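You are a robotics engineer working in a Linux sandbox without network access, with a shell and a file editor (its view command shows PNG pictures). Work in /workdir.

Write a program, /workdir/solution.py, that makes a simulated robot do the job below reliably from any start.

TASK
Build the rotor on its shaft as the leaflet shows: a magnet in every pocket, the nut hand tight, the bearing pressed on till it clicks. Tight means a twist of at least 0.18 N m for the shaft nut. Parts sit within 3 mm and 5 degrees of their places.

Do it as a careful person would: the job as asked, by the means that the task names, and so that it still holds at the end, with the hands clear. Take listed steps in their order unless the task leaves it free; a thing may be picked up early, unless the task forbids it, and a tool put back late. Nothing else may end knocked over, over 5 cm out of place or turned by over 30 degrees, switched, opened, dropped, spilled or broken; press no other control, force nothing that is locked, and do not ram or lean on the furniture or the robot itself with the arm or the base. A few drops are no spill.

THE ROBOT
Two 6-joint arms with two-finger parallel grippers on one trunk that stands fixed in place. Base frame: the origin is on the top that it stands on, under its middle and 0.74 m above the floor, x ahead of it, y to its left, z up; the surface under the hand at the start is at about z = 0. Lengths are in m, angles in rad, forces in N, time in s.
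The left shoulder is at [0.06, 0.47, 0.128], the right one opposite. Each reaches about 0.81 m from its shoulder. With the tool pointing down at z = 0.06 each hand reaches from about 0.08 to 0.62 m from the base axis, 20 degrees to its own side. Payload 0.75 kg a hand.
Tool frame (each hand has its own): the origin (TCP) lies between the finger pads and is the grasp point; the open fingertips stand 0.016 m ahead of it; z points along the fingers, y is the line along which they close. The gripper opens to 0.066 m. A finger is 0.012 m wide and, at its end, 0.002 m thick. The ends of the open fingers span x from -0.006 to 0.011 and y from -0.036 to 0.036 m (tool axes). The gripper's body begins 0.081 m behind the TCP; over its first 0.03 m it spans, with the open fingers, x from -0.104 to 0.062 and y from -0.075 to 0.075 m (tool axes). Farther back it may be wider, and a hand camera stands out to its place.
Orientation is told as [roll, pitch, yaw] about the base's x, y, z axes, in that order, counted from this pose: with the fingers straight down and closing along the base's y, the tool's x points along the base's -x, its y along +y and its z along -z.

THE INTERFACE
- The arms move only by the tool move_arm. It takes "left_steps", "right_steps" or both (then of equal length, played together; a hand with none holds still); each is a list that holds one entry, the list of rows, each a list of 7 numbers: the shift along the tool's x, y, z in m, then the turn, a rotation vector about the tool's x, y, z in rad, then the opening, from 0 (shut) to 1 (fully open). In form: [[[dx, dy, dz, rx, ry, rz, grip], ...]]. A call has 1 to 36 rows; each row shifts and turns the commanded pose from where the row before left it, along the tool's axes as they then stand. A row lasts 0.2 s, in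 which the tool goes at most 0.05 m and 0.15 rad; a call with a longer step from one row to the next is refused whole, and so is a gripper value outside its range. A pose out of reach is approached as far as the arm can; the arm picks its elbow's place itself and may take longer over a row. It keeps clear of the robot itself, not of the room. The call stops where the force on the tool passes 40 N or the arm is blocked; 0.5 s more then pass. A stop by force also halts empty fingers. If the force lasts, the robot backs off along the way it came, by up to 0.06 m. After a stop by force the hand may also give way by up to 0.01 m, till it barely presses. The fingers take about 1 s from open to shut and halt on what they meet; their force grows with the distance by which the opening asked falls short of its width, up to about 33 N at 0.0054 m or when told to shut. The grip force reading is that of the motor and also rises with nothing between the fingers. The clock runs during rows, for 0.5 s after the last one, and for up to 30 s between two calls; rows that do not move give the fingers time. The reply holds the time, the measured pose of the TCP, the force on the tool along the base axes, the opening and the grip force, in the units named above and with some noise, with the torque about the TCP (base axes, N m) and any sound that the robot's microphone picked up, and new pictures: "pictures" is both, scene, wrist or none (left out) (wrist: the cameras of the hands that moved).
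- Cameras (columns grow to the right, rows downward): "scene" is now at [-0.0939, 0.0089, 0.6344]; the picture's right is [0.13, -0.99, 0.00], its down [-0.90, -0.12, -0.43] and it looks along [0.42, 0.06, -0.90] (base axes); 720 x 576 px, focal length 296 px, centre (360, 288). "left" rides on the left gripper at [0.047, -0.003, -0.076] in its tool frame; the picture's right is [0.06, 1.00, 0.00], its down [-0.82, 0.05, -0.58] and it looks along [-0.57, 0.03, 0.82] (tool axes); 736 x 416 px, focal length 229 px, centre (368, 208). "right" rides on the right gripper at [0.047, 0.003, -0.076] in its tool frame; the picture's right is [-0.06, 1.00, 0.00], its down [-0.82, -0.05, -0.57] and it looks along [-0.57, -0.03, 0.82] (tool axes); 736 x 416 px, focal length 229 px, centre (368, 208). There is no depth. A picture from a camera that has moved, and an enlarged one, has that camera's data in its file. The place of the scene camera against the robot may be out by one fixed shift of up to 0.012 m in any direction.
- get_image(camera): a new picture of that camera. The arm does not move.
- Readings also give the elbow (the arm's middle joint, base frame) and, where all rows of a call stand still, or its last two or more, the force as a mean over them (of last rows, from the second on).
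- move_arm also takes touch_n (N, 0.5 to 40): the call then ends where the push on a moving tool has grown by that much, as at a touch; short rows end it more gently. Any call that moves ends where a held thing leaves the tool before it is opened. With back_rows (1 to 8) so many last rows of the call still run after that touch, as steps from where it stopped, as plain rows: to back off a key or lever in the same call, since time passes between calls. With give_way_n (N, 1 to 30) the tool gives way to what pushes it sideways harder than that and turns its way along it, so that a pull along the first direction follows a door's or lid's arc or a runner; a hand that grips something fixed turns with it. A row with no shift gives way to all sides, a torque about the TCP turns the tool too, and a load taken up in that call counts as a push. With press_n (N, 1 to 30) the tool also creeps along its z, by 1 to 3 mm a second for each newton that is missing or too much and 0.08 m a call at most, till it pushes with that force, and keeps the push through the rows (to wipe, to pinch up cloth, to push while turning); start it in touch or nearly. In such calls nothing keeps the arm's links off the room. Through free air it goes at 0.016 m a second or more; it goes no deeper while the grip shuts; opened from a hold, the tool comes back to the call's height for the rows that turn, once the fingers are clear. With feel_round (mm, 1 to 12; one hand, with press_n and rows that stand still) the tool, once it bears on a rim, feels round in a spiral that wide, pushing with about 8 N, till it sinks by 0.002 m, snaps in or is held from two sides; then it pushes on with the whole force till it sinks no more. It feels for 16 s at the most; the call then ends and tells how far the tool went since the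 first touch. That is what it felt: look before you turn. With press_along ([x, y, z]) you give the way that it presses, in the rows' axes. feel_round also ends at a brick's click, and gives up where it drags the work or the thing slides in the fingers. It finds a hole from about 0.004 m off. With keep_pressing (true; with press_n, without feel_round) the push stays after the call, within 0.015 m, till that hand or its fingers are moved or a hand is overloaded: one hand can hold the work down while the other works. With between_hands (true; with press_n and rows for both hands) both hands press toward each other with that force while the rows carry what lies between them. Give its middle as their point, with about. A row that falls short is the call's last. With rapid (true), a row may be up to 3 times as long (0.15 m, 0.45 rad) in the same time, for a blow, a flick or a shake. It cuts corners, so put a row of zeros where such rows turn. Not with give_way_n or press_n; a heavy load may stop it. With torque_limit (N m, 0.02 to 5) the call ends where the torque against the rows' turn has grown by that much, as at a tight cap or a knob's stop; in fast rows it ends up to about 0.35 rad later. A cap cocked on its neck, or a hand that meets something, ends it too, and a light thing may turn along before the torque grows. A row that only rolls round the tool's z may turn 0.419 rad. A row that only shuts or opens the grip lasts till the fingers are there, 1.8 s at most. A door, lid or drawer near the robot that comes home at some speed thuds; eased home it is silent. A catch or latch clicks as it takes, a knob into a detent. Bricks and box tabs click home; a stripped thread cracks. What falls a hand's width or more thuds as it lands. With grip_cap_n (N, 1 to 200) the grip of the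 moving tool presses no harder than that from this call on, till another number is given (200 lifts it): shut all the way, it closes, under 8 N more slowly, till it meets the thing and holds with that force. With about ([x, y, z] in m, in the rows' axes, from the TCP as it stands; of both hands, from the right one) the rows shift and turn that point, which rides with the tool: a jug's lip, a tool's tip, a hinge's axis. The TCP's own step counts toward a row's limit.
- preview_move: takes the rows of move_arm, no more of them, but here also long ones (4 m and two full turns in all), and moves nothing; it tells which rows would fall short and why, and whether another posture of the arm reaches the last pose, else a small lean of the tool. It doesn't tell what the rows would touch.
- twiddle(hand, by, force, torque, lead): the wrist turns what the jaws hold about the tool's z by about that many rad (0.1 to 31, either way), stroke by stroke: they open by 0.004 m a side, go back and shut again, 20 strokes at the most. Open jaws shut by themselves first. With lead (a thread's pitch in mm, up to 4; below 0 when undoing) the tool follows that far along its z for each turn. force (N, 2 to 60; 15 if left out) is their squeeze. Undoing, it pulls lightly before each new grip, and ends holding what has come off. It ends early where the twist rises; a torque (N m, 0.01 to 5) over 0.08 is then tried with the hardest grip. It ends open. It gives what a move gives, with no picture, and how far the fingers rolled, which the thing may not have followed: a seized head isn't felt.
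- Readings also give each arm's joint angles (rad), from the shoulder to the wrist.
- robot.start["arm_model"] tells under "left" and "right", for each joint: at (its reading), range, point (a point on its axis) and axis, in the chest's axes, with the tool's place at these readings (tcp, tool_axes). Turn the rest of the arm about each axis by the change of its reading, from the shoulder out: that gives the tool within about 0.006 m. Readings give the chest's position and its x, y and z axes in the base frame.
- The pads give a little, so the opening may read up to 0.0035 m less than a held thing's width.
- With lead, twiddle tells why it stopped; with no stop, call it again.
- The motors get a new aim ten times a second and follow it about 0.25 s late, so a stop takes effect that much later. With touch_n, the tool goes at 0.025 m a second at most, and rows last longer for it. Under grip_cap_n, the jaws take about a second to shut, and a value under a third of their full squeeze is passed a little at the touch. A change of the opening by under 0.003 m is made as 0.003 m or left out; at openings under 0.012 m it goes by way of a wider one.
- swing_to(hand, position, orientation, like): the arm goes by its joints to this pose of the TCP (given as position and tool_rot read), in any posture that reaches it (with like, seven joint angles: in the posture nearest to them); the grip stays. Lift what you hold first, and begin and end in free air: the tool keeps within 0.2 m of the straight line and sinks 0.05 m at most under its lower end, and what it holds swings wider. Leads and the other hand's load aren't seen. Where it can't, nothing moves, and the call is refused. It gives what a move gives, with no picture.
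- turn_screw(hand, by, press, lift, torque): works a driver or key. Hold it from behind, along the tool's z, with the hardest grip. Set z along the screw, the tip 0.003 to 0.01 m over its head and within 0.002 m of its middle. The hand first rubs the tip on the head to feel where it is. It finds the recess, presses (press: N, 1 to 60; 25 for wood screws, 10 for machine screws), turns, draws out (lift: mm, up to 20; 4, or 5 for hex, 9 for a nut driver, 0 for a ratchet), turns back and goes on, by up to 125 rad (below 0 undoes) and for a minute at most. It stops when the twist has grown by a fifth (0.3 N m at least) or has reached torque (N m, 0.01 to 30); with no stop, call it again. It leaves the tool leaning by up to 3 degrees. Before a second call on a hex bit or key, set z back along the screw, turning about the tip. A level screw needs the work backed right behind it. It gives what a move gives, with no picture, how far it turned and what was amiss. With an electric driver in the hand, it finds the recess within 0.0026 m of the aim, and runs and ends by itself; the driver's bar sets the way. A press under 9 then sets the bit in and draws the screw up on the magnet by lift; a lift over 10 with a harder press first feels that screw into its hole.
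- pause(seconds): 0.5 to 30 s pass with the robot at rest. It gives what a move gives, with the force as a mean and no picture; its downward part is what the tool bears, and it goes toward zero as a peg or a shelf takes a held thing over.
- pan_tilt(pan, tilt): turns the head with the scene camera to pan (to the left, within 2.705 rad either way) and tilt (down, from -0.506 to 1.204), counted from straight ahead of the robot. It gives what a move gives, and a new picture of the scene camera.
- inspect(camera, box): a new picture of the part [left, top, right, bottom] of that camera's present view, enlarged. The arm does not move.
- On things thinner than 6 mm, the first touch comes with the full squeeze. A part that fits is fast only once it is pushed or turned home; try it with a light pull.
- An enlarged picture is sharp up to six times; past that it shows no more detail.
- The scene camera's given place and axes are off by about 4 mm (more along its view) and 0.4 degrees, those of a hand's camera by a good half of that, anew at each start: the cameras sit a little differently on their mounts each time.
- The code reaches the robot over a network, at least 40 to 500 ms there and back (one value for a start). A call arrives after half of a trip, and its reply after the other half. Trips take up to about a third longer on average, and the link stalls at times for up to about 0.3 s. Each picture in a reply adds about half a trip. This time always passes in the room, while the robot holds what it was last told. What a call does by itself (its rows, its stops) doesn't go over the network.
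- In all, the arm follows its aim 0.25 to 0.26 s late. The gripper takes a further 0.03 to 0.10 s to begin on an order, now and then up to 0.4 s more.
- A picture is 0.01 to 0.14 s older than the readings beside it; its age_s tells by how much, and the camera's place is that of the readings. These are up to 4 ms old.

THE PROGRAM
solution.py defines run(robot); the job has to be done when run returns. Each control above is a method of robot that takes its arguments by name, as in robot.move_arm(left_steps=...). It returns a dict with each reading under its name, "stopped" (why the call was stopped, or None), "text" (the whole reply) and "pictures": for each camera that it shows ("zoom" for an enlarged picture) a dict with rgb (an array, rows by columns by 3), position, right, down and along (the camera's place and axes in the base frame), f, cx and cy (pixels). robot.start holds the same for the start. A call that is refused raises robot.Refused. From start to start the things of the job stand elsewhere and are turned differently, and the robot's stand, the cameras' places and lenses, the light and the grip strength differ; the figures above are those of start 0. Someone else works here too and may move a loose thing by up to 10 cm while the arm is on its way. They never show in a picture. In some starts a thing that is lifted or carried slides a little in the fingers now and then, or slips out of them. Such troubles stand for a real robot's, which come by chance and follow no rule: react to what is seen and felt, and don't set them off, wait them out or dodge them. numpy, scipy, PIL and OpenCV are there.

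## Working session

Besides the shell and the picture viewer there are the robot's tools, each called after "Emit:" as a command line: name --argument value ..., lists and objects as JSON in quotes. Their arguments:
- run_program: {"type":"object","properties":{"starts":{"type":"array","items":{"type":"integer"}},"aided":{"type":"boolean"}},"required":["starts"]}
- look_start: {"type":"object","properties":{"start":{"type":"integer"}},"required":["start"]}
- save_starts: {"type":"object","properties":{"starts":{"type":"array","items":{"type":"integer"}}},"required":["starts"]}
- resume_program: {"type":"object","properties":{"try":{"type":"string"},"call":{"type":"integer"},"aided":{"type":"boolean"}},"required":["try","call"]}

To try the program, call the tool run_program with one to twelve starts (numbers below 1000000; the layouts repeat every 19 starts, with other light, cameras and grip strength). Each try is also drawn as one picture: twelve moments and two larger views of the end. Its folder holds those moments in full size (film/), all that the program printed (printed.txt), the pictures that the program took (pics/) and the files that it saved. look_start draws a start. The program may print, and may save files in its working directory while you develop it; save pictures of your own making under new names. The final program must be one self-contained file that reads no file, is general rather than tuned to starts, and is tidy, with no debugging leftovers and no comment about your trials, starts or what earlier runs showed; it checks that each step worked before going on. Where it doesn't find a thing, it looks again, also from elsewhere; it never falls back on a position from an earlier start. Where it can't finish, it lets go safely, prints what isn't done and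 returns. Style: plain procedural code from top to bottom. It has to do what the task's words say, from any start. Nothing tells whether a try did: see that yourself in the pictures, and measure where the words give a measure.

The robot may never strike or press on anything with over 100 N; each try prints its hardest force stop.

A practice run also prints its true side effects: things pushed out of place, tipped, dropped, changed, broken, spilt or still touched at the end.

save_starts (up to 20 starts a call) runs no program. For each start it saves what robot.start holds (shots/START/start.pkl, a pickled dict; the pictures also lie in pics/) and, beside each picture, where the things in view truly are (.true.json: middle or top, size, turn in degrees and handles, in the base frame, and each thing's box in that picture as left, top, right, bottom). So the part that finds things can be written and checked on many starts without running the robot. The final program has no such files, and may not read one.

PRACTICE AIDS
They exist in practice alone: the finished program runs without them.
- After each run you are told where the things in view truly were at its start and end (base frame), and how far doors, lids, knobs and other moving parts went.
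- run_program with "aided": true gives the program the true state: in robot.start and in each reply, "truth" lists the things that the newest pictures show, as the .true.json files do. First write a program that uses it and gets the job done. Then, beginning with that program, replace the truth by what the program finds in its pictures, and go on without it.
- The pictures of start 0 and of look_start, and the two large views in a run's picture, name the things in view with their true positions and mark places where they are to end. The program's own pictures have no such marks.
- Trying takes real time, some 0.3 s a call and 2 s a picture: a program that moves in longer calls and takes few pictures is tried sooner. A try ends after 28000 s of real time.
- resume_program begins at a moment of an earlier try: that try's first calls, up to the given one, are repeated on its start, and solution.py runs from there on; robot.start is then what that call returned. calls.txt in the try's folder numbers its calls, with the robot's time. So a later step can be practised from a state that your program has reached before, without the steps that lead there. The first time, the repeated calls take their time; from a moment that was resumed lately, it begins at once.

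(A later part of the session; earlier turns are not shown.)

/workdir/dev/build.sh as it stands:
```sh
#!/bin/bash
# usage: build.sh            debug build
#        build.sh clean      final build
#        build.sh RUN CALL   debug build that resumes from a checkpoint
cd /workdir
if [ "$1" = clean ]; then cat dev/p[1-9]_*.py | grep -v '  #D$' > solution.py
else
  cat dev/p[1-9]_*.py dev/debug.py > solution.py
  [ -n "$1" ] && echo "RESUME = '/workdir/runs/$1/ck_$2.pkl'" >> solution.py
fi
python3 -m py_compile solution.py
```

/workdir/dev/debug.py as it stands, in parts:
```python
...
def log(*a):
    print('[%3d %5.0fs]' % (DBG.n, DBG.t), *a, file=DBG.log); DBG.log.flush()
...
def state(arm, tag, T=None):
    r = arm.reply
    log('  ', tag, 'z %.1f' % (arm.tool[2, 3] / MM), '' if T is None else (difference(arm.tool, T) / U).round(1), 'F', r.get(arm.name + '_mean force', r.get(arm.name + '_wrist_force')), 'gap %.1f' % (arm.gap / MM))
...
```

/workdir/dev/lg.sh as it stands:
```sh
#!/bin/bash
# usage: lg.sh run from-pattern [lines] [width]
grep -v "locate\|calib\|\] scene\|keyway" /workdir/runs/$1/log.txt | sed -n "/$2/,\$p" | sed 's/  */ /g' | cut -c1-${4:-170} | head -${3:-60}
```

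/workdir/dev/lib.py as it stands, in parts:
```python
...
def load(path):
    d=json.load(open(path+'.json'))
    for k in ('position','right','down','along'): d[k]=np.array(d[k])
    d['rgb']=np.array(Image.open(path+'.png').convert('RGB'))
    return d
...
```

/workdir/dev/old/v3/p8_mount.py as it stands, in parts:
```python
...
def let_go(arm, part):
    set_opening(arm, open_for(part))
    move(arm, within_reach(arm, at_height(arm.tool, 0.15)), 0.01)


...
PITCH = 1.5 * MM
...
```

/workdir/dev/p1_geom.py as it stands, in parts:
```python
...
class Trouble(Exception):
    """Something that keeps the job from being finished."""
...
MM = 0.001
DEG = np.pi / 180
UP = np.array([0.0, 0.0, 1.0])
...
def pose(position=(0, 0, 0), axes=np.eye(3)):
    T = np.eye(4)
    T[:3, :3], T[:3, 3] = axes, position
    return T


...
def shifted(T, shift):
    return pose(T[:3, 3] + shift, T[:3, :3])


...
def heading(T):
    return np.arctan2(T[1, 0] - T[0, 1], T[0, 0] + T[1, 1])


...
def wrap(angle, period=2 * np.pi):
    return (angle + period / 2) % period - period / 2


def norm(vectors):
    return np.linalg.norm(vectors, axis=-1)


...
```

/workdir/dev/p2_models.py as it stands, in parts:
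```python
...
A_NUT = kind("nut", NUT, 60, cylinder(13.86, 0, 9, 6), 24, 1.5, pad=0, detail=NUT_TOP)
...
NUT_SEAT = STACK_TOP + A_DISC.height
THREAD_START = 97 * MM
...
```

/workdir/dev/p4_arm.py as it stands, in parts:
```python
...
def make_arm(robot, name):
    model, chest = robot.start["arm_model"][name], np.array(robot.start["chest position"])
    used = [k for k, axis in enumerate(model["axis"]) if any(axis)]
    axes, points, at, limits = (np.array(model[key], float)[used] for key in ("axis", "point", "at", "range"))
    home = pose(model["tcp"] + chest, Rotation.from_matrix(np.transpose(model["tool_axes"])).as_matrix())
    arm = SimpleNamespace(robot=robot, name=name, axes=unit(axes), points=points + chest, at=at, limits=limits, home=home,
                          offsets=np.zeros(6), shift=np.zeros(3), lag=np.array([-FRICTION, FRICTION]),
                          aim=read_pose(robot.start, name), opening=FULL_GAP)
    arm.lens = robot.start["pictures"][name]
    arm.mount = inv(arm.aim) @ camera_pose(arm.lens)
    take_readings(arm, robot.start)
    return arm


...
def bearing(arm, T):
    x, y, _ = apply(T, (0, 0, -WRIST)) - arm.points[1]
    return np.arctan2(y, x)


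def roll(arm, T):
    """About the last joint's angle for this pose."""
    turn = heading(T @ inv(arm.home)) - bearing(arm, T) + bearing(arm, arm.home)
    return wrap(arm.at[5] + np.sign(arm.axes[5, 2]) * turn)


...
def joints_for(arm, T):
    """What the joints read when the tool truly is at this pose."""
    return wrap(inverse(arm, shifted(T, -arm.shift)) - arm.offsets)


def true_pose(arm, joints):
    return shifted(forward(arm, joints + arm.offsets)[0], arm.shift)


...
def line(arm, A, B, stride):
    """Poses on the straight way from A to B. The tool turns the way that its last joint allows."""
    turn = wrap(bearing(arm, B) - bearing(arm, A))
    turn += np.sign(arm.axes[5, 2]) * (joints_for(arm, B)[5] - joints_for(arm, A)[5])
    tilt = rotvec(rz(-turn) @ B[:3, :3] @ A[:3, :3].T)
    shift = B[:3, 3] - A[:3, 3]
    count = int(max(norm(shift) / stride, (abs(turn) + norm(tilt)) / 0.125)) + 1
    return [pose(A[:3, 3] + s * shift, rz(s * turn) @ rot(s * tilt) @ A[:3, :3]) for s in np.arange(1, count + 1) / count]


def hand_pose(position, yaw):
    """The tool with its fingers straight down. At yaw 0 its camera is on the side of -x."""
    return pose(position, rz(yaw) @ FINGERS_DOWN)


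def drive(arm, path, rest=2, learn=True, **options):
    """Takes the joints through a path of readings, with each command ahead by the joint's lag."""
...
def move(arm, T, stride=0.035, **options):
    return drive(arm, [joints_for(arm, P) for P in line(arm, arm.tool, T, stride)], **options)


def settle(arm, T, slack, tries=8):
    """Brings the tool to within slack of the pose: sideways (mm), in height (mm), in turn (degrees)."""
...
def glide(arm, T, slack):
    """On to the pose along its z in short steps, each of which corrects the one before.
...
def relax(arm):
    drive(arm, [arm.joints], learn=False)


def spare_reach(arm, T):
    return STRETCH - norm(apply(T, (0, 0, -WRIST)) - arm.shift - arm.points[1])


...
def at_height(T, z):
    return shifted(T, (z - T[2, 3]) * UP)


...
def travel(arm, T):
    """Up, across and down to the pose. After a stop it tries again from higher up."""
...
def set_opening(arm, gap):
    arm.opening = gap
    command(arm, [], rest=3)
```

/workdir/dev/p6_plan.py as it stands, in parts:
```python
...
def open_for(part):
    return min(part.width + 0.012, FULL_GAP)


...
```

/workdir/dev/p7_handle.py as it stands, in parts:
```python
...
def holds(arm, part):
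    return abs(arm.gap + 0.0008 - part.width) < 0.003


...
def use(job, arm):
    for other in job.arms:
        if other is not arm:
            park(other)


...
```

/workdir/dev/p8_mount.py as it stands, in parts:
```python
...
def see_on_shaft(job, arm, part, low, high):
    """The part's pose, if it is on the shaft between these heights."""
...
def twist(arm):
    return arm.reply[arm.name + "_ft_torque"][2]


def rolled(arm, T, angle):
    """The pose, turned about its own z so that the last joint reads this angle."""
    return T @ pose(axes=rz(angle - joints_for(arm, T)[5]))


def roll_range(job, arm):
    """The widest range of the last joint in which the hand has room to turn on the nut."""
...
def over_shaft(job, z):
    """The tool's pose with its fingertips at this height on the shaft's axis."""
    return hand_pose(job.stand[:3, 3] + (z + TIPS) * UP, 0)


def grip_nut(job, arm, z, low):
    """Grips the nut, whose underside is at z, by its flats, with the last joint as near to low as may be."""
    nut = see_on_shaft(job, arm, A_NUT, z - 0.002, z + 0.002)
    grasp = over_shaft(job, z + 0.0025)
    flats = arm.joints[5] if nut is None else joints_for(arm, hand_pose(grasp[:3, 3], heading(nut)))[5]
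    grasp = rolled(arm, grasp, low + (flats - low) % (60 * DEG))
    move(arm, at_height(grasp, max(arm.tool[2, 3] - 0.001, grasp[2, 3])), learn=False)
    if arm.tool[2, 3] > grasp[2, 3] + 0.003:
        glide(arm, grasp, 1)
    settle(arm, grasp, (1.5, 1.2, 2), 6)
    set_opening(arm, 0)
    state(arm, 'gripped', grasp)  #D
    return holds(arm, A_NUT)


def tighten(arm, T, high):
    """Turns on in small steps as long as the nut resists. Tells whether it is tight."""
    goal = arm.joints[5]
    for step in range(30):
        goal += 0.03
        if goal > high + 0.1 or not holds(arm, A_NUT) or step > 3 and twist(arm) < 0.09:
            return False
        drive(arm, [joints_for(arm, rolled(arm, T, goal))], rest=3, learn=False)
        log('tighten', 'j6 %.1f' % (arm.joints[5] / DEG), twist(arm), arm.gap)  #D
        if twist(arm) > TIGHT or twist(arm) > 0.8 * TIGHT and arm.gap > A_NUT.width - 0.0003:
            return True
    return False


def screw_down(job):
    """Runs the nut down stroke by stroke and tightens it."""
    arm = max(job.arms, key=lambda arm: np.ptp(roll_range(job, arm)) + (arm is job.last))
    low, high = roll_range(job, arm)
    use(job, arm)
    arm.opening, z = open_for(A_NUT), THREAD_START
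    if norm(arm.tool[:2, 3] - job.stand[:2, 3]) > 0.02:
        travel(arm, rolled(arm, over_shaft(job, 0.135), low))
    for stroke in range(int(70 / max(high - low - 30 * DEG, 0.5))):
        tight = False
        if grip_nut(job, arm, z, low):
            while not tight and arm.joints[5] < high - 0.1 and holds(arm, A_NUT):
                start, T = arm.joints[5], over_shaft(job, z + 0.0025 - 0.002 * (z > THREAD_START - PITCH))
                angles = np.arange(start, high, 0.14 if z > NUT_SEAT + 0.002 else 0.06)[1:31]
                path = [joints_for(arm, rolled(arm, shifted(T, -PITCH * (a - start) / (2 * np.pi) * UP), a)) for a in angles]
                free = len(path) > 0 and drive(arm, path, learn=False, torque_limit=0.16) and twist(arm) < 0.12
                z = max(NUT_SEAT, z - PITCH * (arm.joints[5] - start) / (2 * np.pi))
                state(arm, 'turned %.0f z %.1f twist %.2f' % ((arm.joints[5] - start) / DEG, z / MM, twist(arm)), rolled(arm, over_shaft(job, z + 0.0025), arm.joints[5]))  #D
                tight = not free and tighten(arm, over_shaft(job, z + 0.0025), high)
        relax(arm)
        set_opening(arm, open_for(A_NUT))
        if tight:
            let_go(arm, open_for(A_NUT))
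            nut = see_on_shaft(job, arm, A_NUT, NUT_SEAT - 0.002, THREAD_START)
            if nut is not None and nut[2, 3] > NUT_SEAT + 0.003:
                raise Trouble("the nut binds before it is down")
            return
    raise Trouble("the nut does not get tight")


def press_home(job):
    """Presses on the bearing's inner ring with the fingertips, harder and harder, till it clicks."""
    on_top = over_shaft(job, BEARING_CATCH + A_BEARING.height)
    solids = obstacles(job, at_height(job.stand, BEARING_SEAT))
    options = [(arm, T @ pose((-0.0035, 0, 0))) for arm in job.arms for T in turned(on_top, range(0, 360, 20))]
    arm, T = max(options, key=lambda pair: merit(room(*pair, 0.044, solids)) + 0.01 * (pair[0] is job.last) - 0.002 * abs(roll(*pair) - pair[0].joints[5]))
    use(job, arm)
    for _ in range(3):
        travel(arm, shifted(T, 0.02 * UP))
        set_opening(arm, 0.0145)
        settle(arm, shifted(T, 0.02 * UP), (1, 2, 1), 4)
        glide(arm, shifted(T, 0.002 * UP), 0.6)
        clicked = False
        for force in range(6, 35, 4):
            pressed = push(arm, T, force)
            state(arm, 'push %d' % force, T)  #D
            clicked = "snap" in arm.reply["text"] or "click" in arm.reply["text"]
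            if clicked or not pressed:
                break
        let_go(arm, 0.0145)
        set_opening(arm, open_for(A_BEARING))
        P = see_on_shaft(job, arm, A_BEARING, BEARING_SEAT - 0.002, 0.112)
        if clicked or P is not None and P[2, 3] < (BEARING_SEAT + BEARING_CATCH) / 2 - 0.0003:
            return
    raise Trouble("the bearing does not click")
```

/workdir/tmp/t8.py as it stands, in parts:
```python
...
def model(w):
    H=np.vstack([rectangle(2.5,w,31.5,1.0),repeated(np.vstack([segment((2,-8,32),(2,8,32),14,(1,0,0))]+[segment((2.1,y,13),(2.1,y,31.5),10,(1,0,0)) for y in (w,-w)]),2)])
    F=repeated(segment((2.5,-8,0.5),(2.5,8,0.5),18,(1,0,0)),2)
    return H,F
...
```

Emit:
run_program --starts '[6,2,0]' --aided true

```text
start 6: the program ran to its end; ended at 1148 s after 624 calls; force stops 0; side effects: none; picture: runs/023_start6/film.png
truly, at the start (base frame, m): lamination stack middle [0.322, 0.294, 0.016], turned 86.0 degrees; brass end disc middle [0.215, 0.192, 0.017], turned -120.0 degrees; brass end disc middle [0.215, 0.288, 0.017], turned -40.0 degrees; magnet blank middle [0.222, -0.09, 0.02], turned -90.0 degrees; magnet blank middle [0.222, -0.14, 0.02], turned -90.0 degrees; magnet blank middle [0.222, -0.19, 0.02], turned -90.0 degrees; magnet blank middle [0.278, -0.09, 0.02], turned -90.0 degrees; magnet blank middle [0.278, -0.14, 0.02], turned -90.0 degrees; magnet blank middle [0.278, -0.19, 0.02], turned -90.0 degrees; shaft nut middle [0.169, 0.038, 0.005], turned -69.0 degrees; rotor bearing middle [0.092, -0.017, 0.005], turned 52.0 degrees; rotor leaflet middle [0.513, -0.041, 0.133], turned -101.0 degrees
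truly, at the end (base frame, m): lamination stack middle [0.25, 0.05, 0.066], turned -90.0 degrees; brass end disc middle [0.25, 0.05, 0.085], turned -90.0 degrees; brass end disc middle [0.25, 0.05, 0.047], turned -91.0 degrees; rotor bearing middle [0.25, 0.05, 0.104], turned -159.0 degrees; clipboard middle [0.515, 0.51, 0.009], turned -95.0 degrees

start 2: the program ran to its end; ended at 866 s after 565 calls; force stops 0; side effects: none; picture: runs/023_start2/film.png
truly, at the start (base frame, m): lamination stack middle [0.249, 0.264, 0.016], turned 140.0 degrees; brass end disc middle [0.114, 0.24, 0.017], turned -127.0 degrees; brass end disc middle [0.115, 0.338, 0.017], turned -40.0 degrees; magnet blank middle [0.122, -0.04, 0.02], turned -90.0 degrees; magnet blank middle [0.122, -0.09, 0.02], turned -90.0 degrees; magnet blank middle [0.122, -0.14, 0.02], turned -90.0 degrees; magnet blank middle [0.178, -0.04, 0.02], turned -90.0 degrees; magnet blank middle [0.178, -0.09, 0.02], turned -90.0 degrees; magnet blank middle [0.178, -0.14, 0.02], turned -90.0 degrees; shaft nut middle [0.107, -0.213, 0.005], turned -80.0 degrees; rotor bearing middle [0.255, 0.038, 0.005], turned -30.0 degrees; rotor leaflet middle [0.43, 0.022, 0.133], turned -92.0 degrees; clipboard middle [0.415, 0.56, 0.009], turned -95.0 degrees
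truly, at the end (base frame, m): lamination stack middle [0.15, 0.1, 0.066], turned -88.0 degrees; brass end disc middle [0.15, 0.1, 0.047], turned -89.0 degrees; brass end disc middle [0.15, 0.1, 0.085], turned -90.0 degrees; shaft nut middle [0.15, 0.1, 0.102], turned 53.0 degrees; rotor bearing middle [0.255, 0.038, 0.005], turned -30.0 degrees; clipboard middle [0.415, 0.56, 0.009], turned -95.0 degrees
slipped tightening the nut

start 0: the program ran to its end; ended at 299 s after 157 calls; force stops 0; side effects: none; picture: runs/023_start0/film.png
truly, at the start (base frame, m): lamination stack middle [0.351, 0.041, 0.016], turned 68.0 degrees; brass end disc middle [0.215, 0.142, 0.017], turned -120.0 degrees; brass end disc middle [0.215, 0.238, 0.017], turned -40.0 degrees; magnet blank middle [0.222, -0.14, 0.02], turned -90.0 degrees; magnet blank middle [0.222, -0.19, 0.02], turned -90.0 degrees; magnet blank middle [0.222, -0.24, 0.02], turned -90.0 degrees; magnet blank middle [0.278, -0.14, 0.02], turned -90.0 degrees; magnet blank middle [0.278, -0.19, 0.02], turned -90.0 degrees; magnet blank middle [0.278, -0.24, 0.02], turned -90.0 degrees; shaft nut middle [0.348, -0.096, 0.005], turned 174.0 degrees; rotor bearing middle [0.109, -0.245, 0.005], turned -10.0 degrees; clipboard middle [0.515, 0.46, 0.009], turned -95.0 degrees; rotor leaflet middle [0.521, 0.073, 0.133], turned -95.0 degrees
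truly, at the end (base frame, m): lamination stack middle [0.25, 0.0, 0.066], turned -90.0 degrees; brass end disc middle [0.215, 0.142, 0.017], turned -120.0 degrees; brass end disc middle [0.25, 0.0, 0.047], turned -92.0 degrees; magnet blank middle [0.238, -0.17, 0.017], turned -104.0 degrees; magnet blank middle [0.222, -0.189, 0.02], turned -90.0 degrees; magnet blank middle [0.222, -0.24, 0.02], turned -90.0 degrees; magnet blank middle [0.278, -0.14, 0.02], turned -90.0 degrees; magnet blank middle [0.278, -0.19, 0.02], turned -90.0 degrees; magnet blank middle [0.278, -0.24, 0.02], turned -90.0 degrees; shaft nut middle [0.348, -0.096, 0.005], turned 174.0 degrees; rotor bearing middle [0.109, -0.245, 0.005], turned -10.0 degrees; clipboard middle [0.515, 0.46, 0.009], turned -95.0 degrees
slipped magnet 1
```

```bash
cd /workdir; dev/lg.sh 023_start6 "===== nut" 400 150 | grep -v glide | head -120
```

```text
[413 694s] ===== nut checkpoint 413
[417 701s] lying nut 0.98 [170.4 43.6 0.2 50.5 0. ] TRUE [169 38 5] -69.0
[424 710s] lying nut 0.99 [170.3 43.7 -0. 50.4 0.1] TRUE [169 38 5] -69.0
[427 714s] settled z 17.8 [-0.1 -0.7 0. -0.1 -0. -0. ] F [0.26, -0.02, 1.05] gap 36.1
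[428 716s] shut z 17.6 [-0.2 -0.7 -0.2 -0.1 -0. -0. ] F [0.01, 1.0, 3.6] gap 23.0
[429 716s] held nut 0.96 0.98 [-0.2 0. -0.3 -0. 0.1 -0.2] in hand [-0.89 0.01 17.39] at [170.7 43.6 0.2 50.5 0.1] TRUE [169 38 5] -69.0
[434 726s] held nut 0.90 0.93 [-0.1 0. 0.2 -0.1 0.1 0. ] in hand [-0.94 0.05 17.62] at [251.9 54.8 143.5 -60.6 0.1] TRUE [249 49 149] 180.0
[446 744s] over z 118.7 [ 0.1 -0.1 0.1 0.2 0. 0. ] F [-0.51, 0.53, -0.75] gap 23.0
[447 746s] lower 95.1 z 115.6 [ 0.6 -0.6 2.9 -0.2 -0.2 0.1] F [0.48, -0.85, 0.67] gap 23.0
[447 746s] reached 98.0
[451 751s] on shaft nut 0.66 0.69 [252.9 55.6 96.5 179.7 0. ] TRUE [250 50 102] -180.0
[451 751s] ===== tightening the nut checkpoint 451
[456 766s] on shaft nut 0.65 0.68 [ 252.3 55.9 97.1 -120.4 0.1] TRUE [250 50 102] -180.0
[467 783s] gripped z 118.0 [-0.7 -0.3 2.2 0.1 -0. 0. ] F [-0.29, -0.14, -0.66] gap 23.0
[468 790s] turned 240 z 96.0 twist -0.01 z 116.7 [-0.8 0.3 1.9 0.2 0.3 -0. ] F [-1.88, -4.0, 1.16] gap 23.0
[469 792s] turned 32 z 95.9 twist 0.03 z 116.7 [-0.8 0.3 2. 0.1 -0. 0.1] F [0.71, 1.53, 1.46] gap 23.0
[472 795s] on shaft nut 0.54 0.61 [ 252. 56.1 94.9 -152.8 0.2] TRUE [250 50 100] -92.0
[482 817s] gripped z 116.6 [-1.4 -0.1 1.9 -0.1 -0. 0. ] F [-1.27, -2.5, -0.69] gap 23.2
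[483 824s] turned 241 z 94.9 twist 0.02 z 115.6 [-0.2 0.1 1.9 -0. 0.2 -0. ] F [-0.81, -1.76, -0.03] gap 23.0
[484 827s] turned 56 z 94.6 twist 0.02 z 115.4 [-0.7 -0.1 1.9 -0.2 -0. 0.1] F [1.61, 5.33, -3.36] gap 23.0
[487 831s] on shaft nut 0.66 0.71 [ 251.7 55.7 94.4 -149.4 0.4] TRUE [250 50 99] -29.0
[496 852s] gripped z 113.7 [-2.5 -0.6 0.3 -0.8 0.4 0.1] F [-0.44, 0.15, -0.09] gap 23.2
[497 860s] turned 241 z 93.6 twist 0.04 z 113.1 [ 0.9 -0.8 0.7 -0.2 -0.2 -0. ] F [-0.8, -1.36, -10.79] gap 23.2
[498 863s] turned 64 z 93.4 twist 0.03 z 112.8 [-0.9 -1.5 0.6 -0.3 0.2 0. ] F [-0.97, -3.12, 2.4] gap 23.2
[501 866s] on shaft nut 0.61 0.68 [ 251.8 55.9 92.9 -153.6 0.1] TRUE [250 50 98] 27.0
[506 881s] gripped z 112.3 [-1.3 -0.1 0.1 -0.1 0. 0.2] F [-0.07, -0.85, -0.65] gap 23.0
[507 889s] turned 241 z 92.4 twist 0.01 z 111.0 [-0.3 -0. -0.2 -0.1 0.1 -0. ] F [2.43, 5.59, -0.1] gap 23.0
[508 891s] turned 56 z 92.1 twist 0.02 z 110.9 [-0.7 -0.3 -0. 0. -0.3 0.1] F [2.14, 6.35, -7.42] gap 23.0
[511 895s] on shaft nut 0.64 0.74 [ 251.9 55.8 92. -149.8 0. ] TRUE [250 50 97] 91.0
[520 916s] gripped z 107.8 [-2.1 -0.4 -3.2 -0.4 0.2 0.1] F [1.54, 4.44, 0.34] gap 23.2
[521 923s] turned 240 z 91.1 twist 0.03 z 107.1 [ 0.4 -0.6 -2.9 -0.4 0.1 -0. ] F [1.46, 3.0, 0.94] gap 23.2
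[522 926s] turned 64 z 90.9 twist 0.01 z 107.0 [-0.9 -1.4 -2.7 -0.5 0.1 0.1] F [1.45, 2.82, -9.08] gap 23.2
[525 929s] on shaft nut 0.74 0.80 [ 251.8 55.7 90.8 -153.2 0.4] TRUE [250 50 95] 147.0
[530 944s] gripped z 110.3 [-1.3 0.2 0.6 -0.3 0.2 0.3] F [0.56, 1.71, 0.12] gap 23.2
[531 951s] turned 240 z 89.9 twist 0.04 z 109.5 [-0.5 -0.4 0.8 0.1 0.1 -0. ] F [1.12, 3.81, -2.17] gap 23.0
[532 954s] turned 55 z 89.6 twist -0.01 z 109.3 [-1. -0.3 0.8 -0.2 0. 0.1] F [0.1, -0.01, 3.86] gap 23.0
[533 955s] turned 3 z 89.6 twist 0.03 z 109.2 [-0.9 -0.5 0.8 -0.2 0. 0.1] F [0.98, 1.64, 0.48] gap 23.0
[536 958s] on shaft nut 0.71 0.64 [ 251.9 55.7 89.5 -151.2 0.3] TRUE [250 50 94] -151.0
[544 978s] gripped z 107.7 [-1.3 0.1 -0.8 -0.1 0.2 0.5] F [-0.51, -2.13, 0.8] gap 23.0
[545 987s] turned 103 z 89.2 twist 0.02 z 107.1 [-1. 0.8 -0.9 0. 0.1 0.1] F [0.34, 2.13, -9.29] gap 23.0
[546 995s] turned 103 z 88.8 twist -0.02 z 106.8 [-0.5 0.4 -0.8 -0. -0.1 0.1] F [1.31, 3.79, -5.99] gap 23.0
[547 1001s] turned 96 z 88.4 twist -0.03 z 106.4 [-0.9 -0.1 -0.8 -0.1 0.1 0.1] F [-0.75, -1.46, -8.2] gap 23.0
[550 1005s] on shaft nut 0.72 0.82 [ 251.8 55.7 88.3 -152.7 0.3] TRUE [250 50 93] -92.0
[555 1020s] gripped z 108.1 [-0.3 0.6 0.9 0.2 -0.1 0.2] F [-0.4, 0.04, -0.01] gap 23.0
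[556 1028s] turned 103 z 87.9 twist 0.09 z 107.7 [-0.5 -0.2 1. 0.1 -0.2 0.1] F [0.09, 0.42, -0.4] gap 23.0
[557 1030s] >> move_arm ['stopped in row 6 (right hand): the torque grew by the amount asked; the commanded pose is now the measured one']
[557 1030s] turned 15 z 87.9 twist -0.10 z 107.5 [-0.6 -0.1 0.8 -0.1 -0. 0.1] F [0.0, 0.7, 1.2] gap 23.2
[558 1032s] tighten j6 -19.5 0.18 0.023
[559 1034s] tighten j6 -18.1 0.19 0.0232
[560 1035s] tighten j6 -17.2 0.3 0.0232
[561 1037s] tighten j6 -15.8 0.32 0.0232
[562 1039s] tighten j6 -14.1 0.36 0.0232
[568 1046s] on shaft nut 0.55 0.62 [ 252.2 55. 88.7 -152. 0.3] TRUE [250 50 92] 148.0
[568 1046s] ===== bearing checkpoint 568
[573 1059s] lying bearing 0.92 [ 93.7 -10.6 0.2 -0. 0.1] TRUE [ 92 -17 5] 52.0
[578 1066s] lying bearing 0.99 [ 93.8 -10.5 0.3 -0. 0.1] TRUE [ 92 -17 5] 52.0
[581 1070s] settled z 17.1 [ 0.2 0.4 -0.9 -0. 0. -0. ] F [-0.18, 0.12, 0.96] gap 44.2
[582 1072s] shut z 16.6 [ 0.2 0.7 -1.4 0.1 0.1 -0. ] F [0.29, 2.11, 2.03] gap 30.8
[583 1072s] held bearing 0.93 0.95 [ 0.1 -0.1 0.2 -0. 0. 0. ] in hand [ 4.11 -0.06 16.52] at [ 93.5 -10.1 0.1 -0. 0.1] TRUE [ 92 -16 5] 52.0
[588 1085s] held bearing 0.92 0.94 [-0.1 0. -0. -0.1 -0.1 -0. ] in hand [ 4.05 -0.02 16.51] at [253.4 55.8 144. 149.5 0.4] TRUE [250 50 149] -158.0
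[597 1098s] over z 128.9 [-0.3 0.2 11.4 0. 0. 0.2] F [0.6, -1.36, -1.16] gap 30.8
[598 1100s] lower 106.4 z 125.4 [ 0. -0.5 2.5 -0.3 -0.1 -0.1] F [-0.57, 1.66, 1.52] gap 30.8
[599 1102s] lower 102.9 z 125.3 [-0. -0.4 5.9 -0.2 -0.3 0.2] F [-1.2, 2.54, 10.12] gap 30.8
[600 1108s] wiggled z 120.3 [0.5 0. 0. 0. 0.4 0.1] F [-0.64, 0.32, 0.37] gap 30.8
[601 1110s] lower 97.8 z 117.2 [ 0.3 -0. 2.9 -0.1 0.1 -0.2] F [0.87, -0.65, 0.78] gap 30.8
[601 1110s] reached 100.7
[605 1115s] on shaft bearing 0.97 1.00 [253.1 55.1 100. 179.6 0.4] TRUE [250 50 105] -159.0
[605 1115s] ===== pressing the bearing checkpoint 605
[615 1130s] push 6 z 126.2 [-0.3 0.9 -0.4 0.3 -0. -0.1] F [-1.0, 2.72, 14.44] gap 14.8
[616 1132s] push 10 z 126.2 [-0.3 1. -0.4 0.2 0.3 0. ] F [-0.57, 1.73, 19.08] gap 14.8
[617 1133s] >> move_arm ['heard: snap']
[617 1133s] push 14 z 125.2 [-0.7 0.9 -1.4 0.4 -0.1 -0.3] F [-1.13, 2.24, 21.61] gap 14.6
[622 1140s] on shaft bearing 0.98 1.00 [253.4 55.2 98.8 179.5 0.4] TRUE [250 50 104] -159.0
```

```bash
cd /workdir; dev/lg.sh 023_start2 "===== nut" 400 190 | grep -v glide | head -50
```

```text
[454 651s] ===== nut checkpoint 454
[459 663s] lying nut 0.98 [ 104.5 -220.3 0.1 39.7 0. ] TRUE [ 107 -213 5] -80.0
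[464 668s] lying nut 0.98 [ 104.4 -220.4 0.3 39.7 0. ] TRUE [ 107 -213 5] -80.0
[468 673s] settled z 18.8 [-0.3 -0.3 0.7 0. -0.1 0.5] F [0.01, 1.88, -1.1] gap 35.9
[469 674s] shut z 19.0 [ 0.5 -0.6 0.9 -0. -0.2 0. ] F [0.34, 1.76, -0.31] gap 23.2
[470 674s] held nut 0.93 0.99 [ 0.3 -0.1 -0.1 0.1 0. -0.1] in hand [-0.41 -0.07 18.6 ] at [ 105. -220.6 0.4 39.8 0.1] TRUE [ 108 -213 5] -80.0
[476 689s] put z 27.1 [ 0.3 -1.3 -0.5 -0.4 -0. -0.1] F [0.03, -1.97, 0.25] gap 23.2
[477 691s] put z 25.2 [ 0.5 0.5 0.6 0.3 -0. -0.1] F [0.29, 0.67, 0.94] gap 23.2
[478 692s] put z 23.2 [ 0.4 -0.2 1.6 0.3 -0. -0.1] F [0.02, 0.44, 0.77] gap 23.2
[479 694s] put z 20.0 [ 0.3 -0.3 1.4 -0.2 -0. -0.1] F [0.29, -0.94, 0.64] gap 23.2
[480 696s] put z 18.6 [ 0.6 -0.6 3. 0. -0. -0.1] F [-0.66, -1.23, 10.04] gap 23.2
[488 712s] lying nut 0.83 [ 64.1 -99.1 -4.1 29.7 0.1] TRUE [ 63 -93 5] 150.0
[495 720s] lying nut 0.88 [ 64.2 -98.9 -4.4 29.8 0. ] TRUE [ 63 -93 5] 150.0
[499 726s] settled z 13.2 [ 0.4 0.4 -0.2 -0.1 0.1 0. ] F [0.03, -0.46, 1.9] gap 35.9
[500 727s] shut z 13.0 [ 1.5 1.6 -0.3 0.4 0.2 0.5] F [0.0, 3.1, 2.9] gap 23.2
[501 727s] held nut 0.92 0.95 [-0.5 0. -0. -0.1 0.2 -0.7] in hand [-0.02 0.03 17.47] at [ 65.7 -97.2 -4.4 -89.6 0.2] TRUE [ 64 -92 5] 150.0
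[506 734s] held nut 0.93 0.98 [-0. 0. 0.3 -0.2 -0.1 0.1] in hand [-0.05 0.04 17.72] at [147.4 92.2 139.8 -59.9 0.2] TRUE [149 99 146] -180.0
[518 749s] over z 118.9 [-0.1 -0.6 0.1 -0.1 0.1 -0.1] F [-0.51, 1.04, 0.02] gap 23.2
[519 751s] lower 95.1 z 113.2 [ 0.5 0.9 0.4 0.1 0. -0.2] F [-0.43, 0.54, 5.22] gap 23.2
[519 751s] reached 95.5
[523 755s] on shaft nut 0.59 0.66 [ 147.3 93.6 95.1 -179.5 0.1] TRUE [150 100 102] -180.0
[523 755s] ===== tightening the nut checkpoint 523
[524 755s] on shaft nut 0.61 0.70 [ 147.2 93.8 94.7 -179.5 0.1] TRUE [150 100 102] -180.0
[535 772s] gripped z 116.9 [ 0.1 -0.2 1.1 -0.1 -0.1 -0.2] F [0.55, -2.05, -0.23] gap 23.2
[536 776s] turned -142 z 97.6 twist 0.04 z 116.2 [ 1. 2.2 -0.2 0. 0.4 -166.1] F [-0.68, 6.85, 11.76] gap 23.2
[538 785s] turned -2 z 97.6 twist 0.04 z 115.9 [ 1.2 2.4 -0.5 -0. 0.2 -169.8] F [-0.22, 8.1, 9.73] gap 23.2
[540 795s] turned 2 z 97.6 twist 0.00 z 115.6 [ 1. 2.4 -0.8 0.4 0.7 -166.3] F [-0.99, 9.73, 4.87] gap 23.2
[542 805s] turned -2 z 97.6 twist -0.01 z 115.5 [ 0.9 2.4 -0.9 0. 0.3 -169.6] F [-0.01, 6.44, 8.8] gap 23.2
[544 815s] turned 2 z 97.6 twist 0.02 z 115.1 [ 1.1 2.4 -1.3 0.4 0.9 -166.5] F [-0.25, 8.67, 3.2] gap 23.2
[546 824s] turned -2 z 97.6 twist 0.06 z 115.3 [ 0.9 2.3 -1.1 0.1 0.4 -169.4] F [1.53, 1.5, -0.23] gap 23.2
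[548 834s] turned 2 z 97.6 twist 0.05 z 115.9 [ 0.9 2.2 -0.5 0.4 1. -166.3] F [0.04, 6.63, 0.77] gap 23.2
[550 843s] turned -2 z 97.6 twist 0.02 z 115.7 [ 1.1 2.3 -0.7 0. 0.5 -169.3] F [1.0, 1.43, -0.2] gap 23.2
[552 852s] turned 1 z 97.6 twist 0.02 z 117.0 [ 0.8 1.7 0.6 0.2 0.7 -166.8] F [0.54, 3.75, 0.62] gap 23.2
[553 854s] >> move_arm ['stopped in row 5 (left hand): the torque grew by the amount asked; the commanded pose is now the measured one']
[553 854s] turned 18 z 97.5 twist -0.04 z 116.2 [ 0.8 1.9 -0.2 0.2 0.4 -131.4] F [-0.7, 1.3, 1.3] gap 23.5
[554 856s] >> move_arm ['stopped in row 10 (left hand): the held thing left the tool; the commanded pose is now the measured one']
[554 856s] SLIPPED tightening the nut [array([131.5, 94. , 116.7, -45.1, 177.7]), array([ 272. , -436.4, 215. , -154.3, 178.7])]
[565 864s] truth [{'name': 'lamination stack', 'centre': [0.15, 0.1, 0.066], 'size': [0.054, 0.054, 0.032], 'yaw': -88.0, 'tilt': 0, 'foot_top_z': [0.05, 0.082]}, {'name': 'brass end disc', 
```

View /workdir/runs/023_start6/film.png

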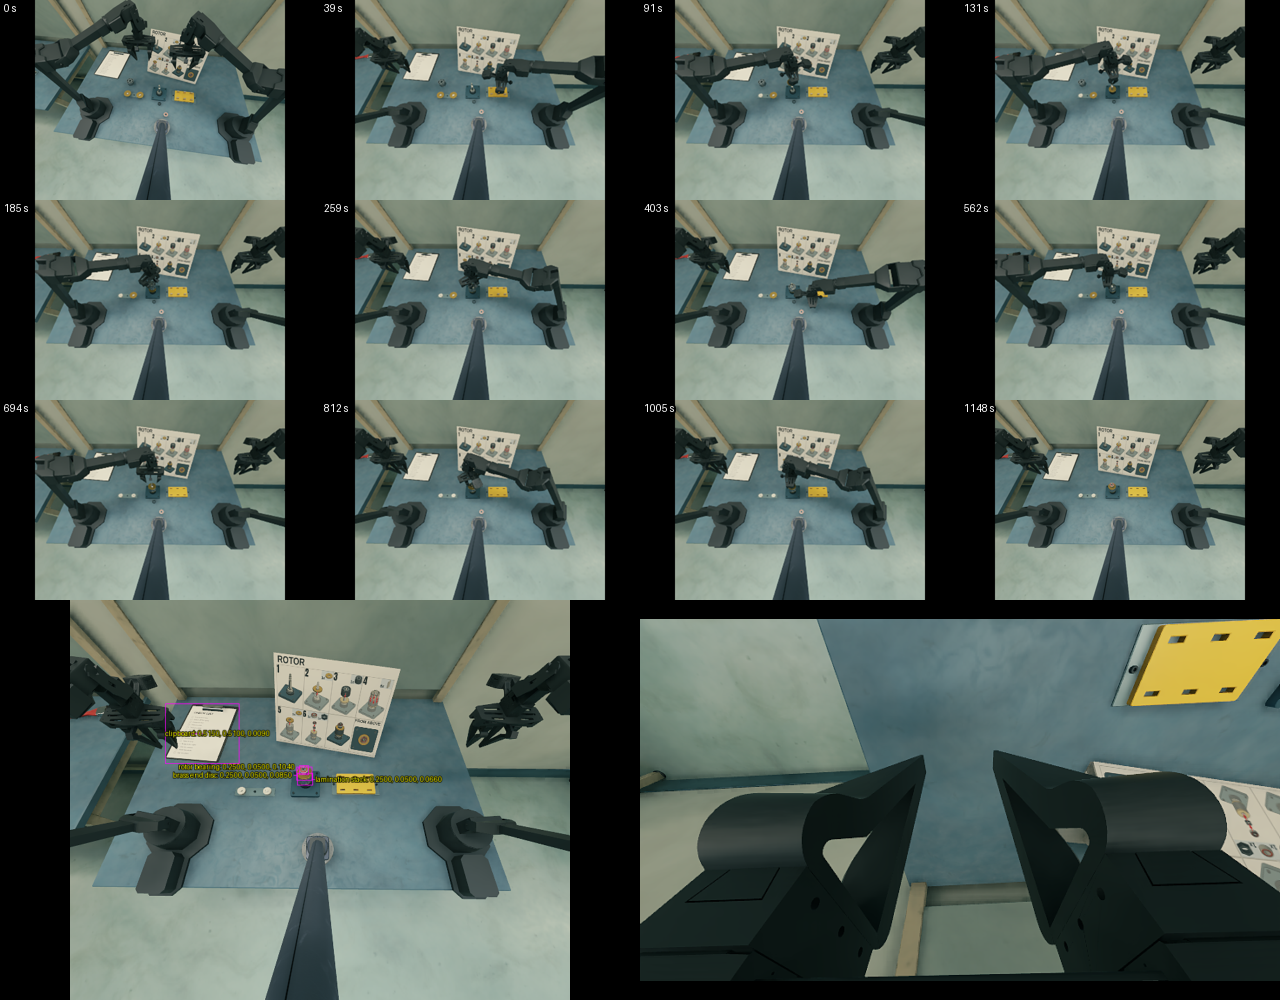

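```bash
cd /workdir; python3 - <<'E'
import pickle,numpy as np
np.set_printoptions(precision=1,suppress=True,linewidth=200)
s=pickle.load(open('/workdir/shots/0/start.pkl','rb'))
print(np.array(s['arm_model']['right']['axis']))
M=pickle.load(open('runs/023_start6/meta.pkl','rb'))
for d in M['drives']:
    if 455<d['n']<468 or 509<d['n']<521:
        print(d['n'],d['rows'],'want',(d['goal']-d['q0'])*1e3,'cmd',(d['aim']-d['a0'])*1e3,'got',(d['q1']-d['q0'])*1e3,'dz %.1f'%(d['J'][2]@(d['q1']-d['goal'])*1e3),'F',d['w'][:3])
print(d['J'][:3]*100)
E
```

```text
[[ 0.   0.   1. ]
 [-0.6  0.8  0. ]
 [ 0.   0.   0. ]
 [-0.6  0.8  0. ]
 [ 0.8  0.6  0.1]
 [-0.6  0.8  0. ]
 [-0.  -0.  -1. ]]
457 8 want [ -4.3 -17.5  36.5   1.4 -14.1 972.2] cmd [ -3.4 -25.4  30.9  -2.  -12.4 976.4] got [ -2.7  -9.4  36.9  -0.1 -18.4 973.8] dz -4.6 F [ 0.5  1.1 -0.6]
458 1 want [ -1.5 -21.7  55.    1.5 -37.5  -1.6] cmd [ -0.  -13.5  55.4   3.  -41.8  -2.4] got [  0.6   1.6  38.2  -0.2 -30.3   2.7] dz -7.9 F [2.5 6.7 1.1]
459 1 want [ -2.1 -28.2  40.2   1.8 -25.6  -4.4] cmd [ -1.7 -23.5  36.8   1.4 -24.2  -2.5] got [ -0.4 -17.   25.4   0.4 -18.8  -0.4] dz -1.8 F [2.6 6.6 1.5]
460 1 want [ -1.8 -15.2  36.6   1.4 -24.5  -3.9] cmd [ -1.4 -13.   33.6  -2.7 -21.8   0.3] got [ -1.8 -16.8  41.5  -0.1 -24.6  -3.3] dz -0.6 F [2.4 6.6 1.3]
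461 1 want [  0.   -1.8  15.5   1.5 -16.9  -0.6] cmd [  3.   11.5  16.5   0.  -17.    0. ] got [ -0.1 -10.   48.7   1.1 -36.2   0.2] dz -5.4 F [ 1.   2.2 -0.1]
462 1 want [  0.1   5.4 -13.9   0.3   2.7  -0.8] cmd [-0.  10.9 -6.9  0.   9.2  0. ] got [ -0.   -0.1 -10.2   0.   10.3  -0.8] dz 1.9 F [-1.1 -3.1 -1.7]
463 1 want [  0.1   3.3  14.5   0.3 -23.6   0. ] cmd [ -0.    2.2  20.1   0.  -28.6   0. ] got [ -0.2  -0.1  18.3   1.7 -29.2  -0.4] dz 0.8 F [1.  2.3 0.9]
464 1 want [ 0.3  1.7 13.5 -1.4 -9.9  0.4] cmd [ -0.  -14.9  14.3   0.  -11.1   0. ] got [ 0.9  0.6  4.9 -0.  -5.5  0.8] dz 3.2 F [1.8 4.  0.8]
465 1 want [ 0.   0.  10.5  0.  -5.9  0. ] cmd [ 0.6 -1.1  8.8  1.4 -5.   0.4] got [ -0.2  -0.7  19.4  -0.7 -13.6   0.3] dz -2.3 F [2.4 5.8 0.4]
466 1 want [ 0.   0.  -7.3  0.   6.3  0. ] cmd [-0.2 -0.7 -8.4 -0.7  6.9  0.3] got [-0.4 -1.  -8.5  1.6 11.1 -0.1] dz 0.9 F [-0.2 -1.1 -1.2]
513 42 want [   -2.7     8.7   -15.8     3.2    12.2 -5241. ] cmd [   -4.1    21.     -4.9    -0.3     4.  -5245.1] got [   -2.5     9.8    -7.6    -1.8    13.2 -5245.6] dz -3.0 F [0.6 1.7 0.6]
514 1 want [ 0.  -3.3 -4.1  4.5 -4.4  4.5] cmd [  2.1 -33.2  -6.7   6.6  -3.4   8.8] got [ 2.4 -9.6 -3.4  2.4 -4.6  3.7] dz 3.2 F [ 0.8  3.1 -0.5]
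515 1 want [-1.6  5.9  0.   0.   0.   0. ] cmd [-1.1 32.5  5.7 -4.6  2.6 -4.8] got [-0.1  0.2 -0.1  2.1  0.8 -0.9] dz 3.2 F [-0.2 -0.7 -0. ]
516 1 want [-2.3  5.7  0.   0.   0.   0. ] cmd [-2.   4.6 -0.1  2.1  0.8 -0.9] got [ 0.   1.4  5.2  0.2 -1.5 -1. ] dz 0.8 F [0.2 0.7 0.7]
517 1 want [-2.5  3.2 -3.   0.  -1.6  0. ] cmd [-0.9  2.3 -3.4  0.2 -5.8 -1. ] got [-1.8  8.4 -3.4 -0.7  2.1 -0.9] dz -2.7 F [-1.7 -4.6 -1.3]
518 1 want [ 0.   0.  -8.1  0.   0.   0. ] cmd [  3.5 -14.1  -8.2  -0.7   4.3  -0.9] got [ -0.8  -0.2 -15.4  -0.3   4.2  -0.6] dz 2.3 F [0.1 0.8 0.1]
519 1 want [0.  0.  6.5 0.  0.  4. ] cmd [-0.8 -0.2 12.4 -0.3  4.2  8. ] got [ 0.1 -0.9 15.1 -1.7  5.4  6.8] dz -2.0 F [ 0.5  2.  -0.1]
[[ -3.3   9.  -19.5  -4.2 -19.5  -0. ]
 [-20.1  -1.9   4.2 -19.5   4.2   0. ]
 [ -0.  -20.4 -29.8  -1.    0.2   0. ]]
```

```bash
cd /workdir; cat > dev/sub.py <<'E'
def sub(f,a,b):
    s=open('/workdir/dev/'+f).read(); assert s.count(a)==1,(f,a,s.count(a)); open('/workdir/dev/'+f,'w').write(s.replace(a,b))
def cut(f,start,end,new):
    s=open('/workdir/dev/'+f).read(); assert s.count(start)==1,(f,start,s.count(start)); i=s.index(start); j=s.index(end,i+1) if end else len(s)
    open('/workdir/dev/'+f,'w').write(s[:i]+new+s[j:])
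E
python3 - <<'E'
exec(open('/workdir/dev/sub.py').read())
sub('p4_arm.py','''    home = pose(model["tcp"]''','''    if axes[5] @ model["tool_axes"][2] < 0:  # the last joint is to count about the tool's z
        axes[5], at[5] = -axes[5], -at[5]
    home = pose(model["tcp"]''')
sub('p4_arm.py','wrap(arm.at[5] + np.sign(arm.axes[5, 2]) * turn)','wrap(arm.at[5] - turn)')
sub('p4_arm.py','''    turn = wrap(bearing(arm, B) - bearing(arm, A))
    turn += np.sign(arm.axes[5, 2]) * (joints_for(arm, B)[5] - joints_for(arm, A)[5])
''','''    turn = wrap(bearing(arm, B) - bearing(arm, A)) - joints_for(arm, B)[5] + joints_for(arm, A)[5]
''')
cut('p8_mount.py','def grip_nut(','def tighten(','''def grip_nut(job, arm, z, low):
    """Grips the nut, whose underside is near z, by its flats, with the last joint as near to low as may be.
    Gives the tool's pose for that grip, and the nut's height as this hand sees it."""
    nut = see_on_shaft(job, arm, A_NUT, z - 0.002, z + 0.002)
    flats = arm.joints[5]
    if nut is not None:
        z, flats = (z + nut[2, 3]) / 2, joints_for(arm, hand_pose(nut[:3, 3], heading(nut)))[5]
    grasp = rolled(arm, over_shaft(job, z + 0.0025), low + (flats - low) % (60 * DEG))
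    move(arm, at_height(grasp, max(arm.tool[2, 3] - 0.001, grasp[2, 3])), learn=False)
    if arm.tool[2, 3] > grasp[2, 3] + 0.003:
        glide(arm, grasp, 0)
    settle(arm, grasp, (1.5, 1.5, 2), 6)
    set_opening(arm, 0)
    state(arm, 'gripped', grasp)  #D
    return grasp, z


''')
cut('p8_mount.py','def screw_down(','def press_home(','''def turn_nut(arm, grasp, high, press, stride):
    """One stroke on the gripped nut, pressing so far (m) beyond the thread's lead. Tells whether the nut is tight."""
    first = arm.joints[5]
    while arm.joints[5] < high - 0.15 and holds(arm, A_NUT):
        start = arm.joints[5]
        path = [joints_for(arm, rolled(arm, shifted(grasp, -(press + PITCH * (a - first) / (2 * np.pi)) * UP), a))
                for a in np.arange(start, high, stride)[1:34]]
        free = drive(arm, path, learn=False, torque_limit=0.16) and twist(arm) < 0.12
        state(arm, 'turned %.0f twist %.2f' % ((arm.joints[5] - start) / DEG, twist(arm)), true_pose(arm, path[-1]))  #D
        if not free and tighten(arm, shifted(grasp, -PITCH * (arm.joints[5] - first) / (2 * np.pi) * UP), high):
            return True
        if arm.joints[5] < start + 0.02:
            break
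    return False


def screw_down(job):
    """Runs the nut down stroke by stroke and tightens it."""
    arm = max(job.arms, key=lambda arm: np.ptp(roll_range(job, arm)) + 50 * min(spare_reach(arm, over_shaft(job, 0.1)), 0.06) + (arm is job.last))
    low, high = roll_range(job, arm)
    log('screw', arm.name, [np.array(roll_range(job, a)) / DEG for a in job.arms])  #D
    use(job, arm)
    arm.opening, z, left = open_for(A_NUT), THREAD_START, THREAD_START - NUT_SEAT
    if norm(arm.tool[:2, 3] - job.stand[:2, 3]) > 0.02:
        travel(arm, rolled(arm, over_shaft(job, 0.135), low))
    for stroke in range(int(80 / max(high - low - 30 * DEG, 0.5))):
        grasp, z = grip_nut(job, arm, z, low)
        first = arm.joints[5]
        tight = turn_nut(arm, grasp, high, 0.002 * (stroke == 0), 0.14 if left > 0.002 else 0.06)
        lead = PITCH * (arm.joints[5] - first) / (2 * np.pi)
        z, left = z - lead, left - lead
        log('stroke', stroke, 'z %.1f left %.1f' % (z / MM, left / MM))  #D
        relax(arm)
        set_opening(arm, open_for(A_NUT))
        if tight:
            let_go(arm, open_for(A_NUT))
            if z > NUT_SEAT + 0.004:
                raise Trouble("the nut binds before it is down")
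            return
    raise Trouble("the nut does not get tight")


''')
E
dev/build.sh
```

```text
(no output)
```

Emit:
run_program --starts '[2,13,16]' --aided true

```text
start 2: the program ran to its end; ended at 86 s after 56 calls; force stops 0; side effects: none; picture: runs/024_start2/film.png
truly, at the start (base frame, m): lamination stack middle [0.249, 0.264, 0.016], turned 140.0 degrees; brass end disc middle [0.114, 0.24, 0.017], turned -127.0 degrees; brass end disc middle [0.115, 0.338, 0.017], turned -40.0 degrees; magnet blank middle [0.122, -0.04, 0.02], turned -90.0 degrees; magnet blank middle [0.122, -0.09, 0.02], turned -90.0 degrees; magnet blank middle [0.122, -0.14, 0.02], turned -90.0 degrees; magnet blank middle [0.178, -0.04, 0.02], turned -90.0 degrees; magnet blank middle [0.178, -0.09, 0.02], turned -90.0 degrees; magnet blank middle [0.178, -0.14, 0.02], turned -90.0 degrees; shaft nut middle [0.107, -0.213, 0.005], turned -80.0 degrees; rotor bearing middle [0.255, 0.038, 0.005], turned -30.0 degrees; rotor leaflet middle [0.43, 0.022, 0.133], turned -92.0 degrees; clipboard middle [0.415, 0.56, 0.009], turned -95.0 degrees
truly, at the end (base frame, m): lamination stack middle [0.249, 0.264, 0.016], turned 140.0 degrees; brass end disc middle [0.124, 0.183, 0.003], turned -113.0 degrees; brass end disc middle [0.115, 0.338, 0.017], turned -40.0 degrees; magnet blank middle [0.122, -0.04, 0.02], turned -90.0 degrees; magnet blank middle [0.122, -0.09, 0.02], turned -90.0 degrees; magnet blank middle [0.122, -0.14, 0.02], turned -90.0 degrees; magnet blank middle [0.178, -0.04, 0.02], turned -90.0 degrees; magnet blank middle [0.178, -0.09, 0.02], turned -90.0 degrees; magnet blank middle [0.178, -0.14, 0.02], turned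 -90.0 degrees; shaft nut middle [0.107, -0.213, 0.005], turned -80.0 degrees; rotor bearing middle [0.255, 0.038, 0.005], turned -30.0 degrees; clipboard middle [0.415, 0.56, 0.009], turned -95.0 degrees
slipped first disc

start 13: the program ran to its end; ended at 1000 s after 602 calls; force stops 0; side effects: none; picture: runs/024_start13/film.png
truly, at the start (base frame, m): lamination stack middle [0.206, 0.055, 0.016], turned 51.0 degrees; brass end disc middle [0.065, 0.092, 0.017], turned -120.0 degrees; brass end disc middle [0.065, 0.188, 0.017], turned -40.0 degrees; magnet blank middle [0.072, -0.19, 0.02], turned -90.0 degrees; magnet blank middle [0.072, -0.24, 0.02], turned -90.0 degrees; magnet blank middle [0.072, -0.29, 0.02], turned -90.0 degrees; magnet blank middle [0.128, -0.19, 0.02], turned -90.0 degrees; magnet blank middle [0.128, -0.24, 0.02], turned -90.0 degrees; magnet blank middle [0.128, -0.29, 0.02], turned -90.0 degrees; shaft nut middle [0.211, -0.283, 0.005], turned -143.0 degrees; rotor bearing middle [0.228, -0.351, 0.005], turned -149.0 degrees; clipboard middle [0.365, 0.41, 0.009], turned -95.0 degrees
truly, at the end (base frame, m): lamination stack middle [0.1, -0.05, 0.066], turned -91.0 degrees; brass end disc middle [0.1, -0.05, 0.085], turned -91.0 degrees; brass end disc middle [0.1, -0.05, 0.047], turned -91.0 degrees; rotor bearing middle [0.1, -0.05, 0.104], turned 151.0 degrees; clipboard middle [0.365, 0.41, 0.009], turned -95.0 degrees

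start 16: the program ran to its end; ended at 143 s after 79 calls; force stops 0; side effects: none; picture: runs/024_start16/film.png
truly, at the start (base frame, m): lamination stack middle [0.018, 0.264, 0.016], turned 97.0 degrees; brass end disc middle [0.114, 0.144, 0.017], turned -116.0 degrees; brass end disc middle [0.115, 0.238, 0.017], turned -40.0 degrees; magnet blank middle [0.122, -0.14, 0.02], turned -90.0 degrees; magnet blank middle [0.122, -0.19, 0.02], turned -90.0 degrees; magnet blank middle [0.122, -0.24, 0.02], turned -90.0 degrees; magnet blank middle [0.178, -0.14, 0.02], turned -90.0 degrees; magnet blank middle [0.178, -0.19, 0.02], turned -90.0 degrees; magnet blank middle [0.178, -0.24, 0.02], turned -90.0 degrees; shaft nut middle [0.206, 0.067, 0.005], turned 176.0 degrees; rotor bearing middle [0.247, -0.266, 0.005], turned 11.0 degrees; clipboard middle [0.415, 0.46, 0.009], turned -95.0 degrees; rotor leaflet middle [0.458, 0.041, 0.133], turned -103.0 degrees
truly, at the end (base frame, m): lamination stack middle [-0.047, 0.205, 0.016], turned 91.0 degrees; brass end disc middle [0.114, 0.144, 0.017], turned -116.0 degrees; brass end disc middle [0.15, 0.0, 0.047], turned -91.0 degrees; magnet blank middle [0.122, -0.14, 0.02], turned -90.0 degrees; magnet blank middle [0.122, -0.19, 0.02], turned -90.0 degrees; magnet blank middle [0.122, -0.24, 0.02], turned -90.0 degrees; magnet blank middle [0.178, -0.14, 0.02], turned -90.0 degrees; magnet blank middle [0.178, -0.19, 0.02], turned -90.0 degrees; magnet blank middle [0.178, -0.24, 0.02], turned -90.0 degrees; shaft nut middle [0.206, 0.067, 0.005], turned 176.0 degrees; rotor bearing middle [0.247, -0.266, 0.005], turned 11.0 degrees
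Not done: stack, magnet 1, magnet 2, magnet 3, magnet 4, magnet 5, magnet 6, second disc, nut, tightening the nut, bearing, pressing the bearing - not taken
```

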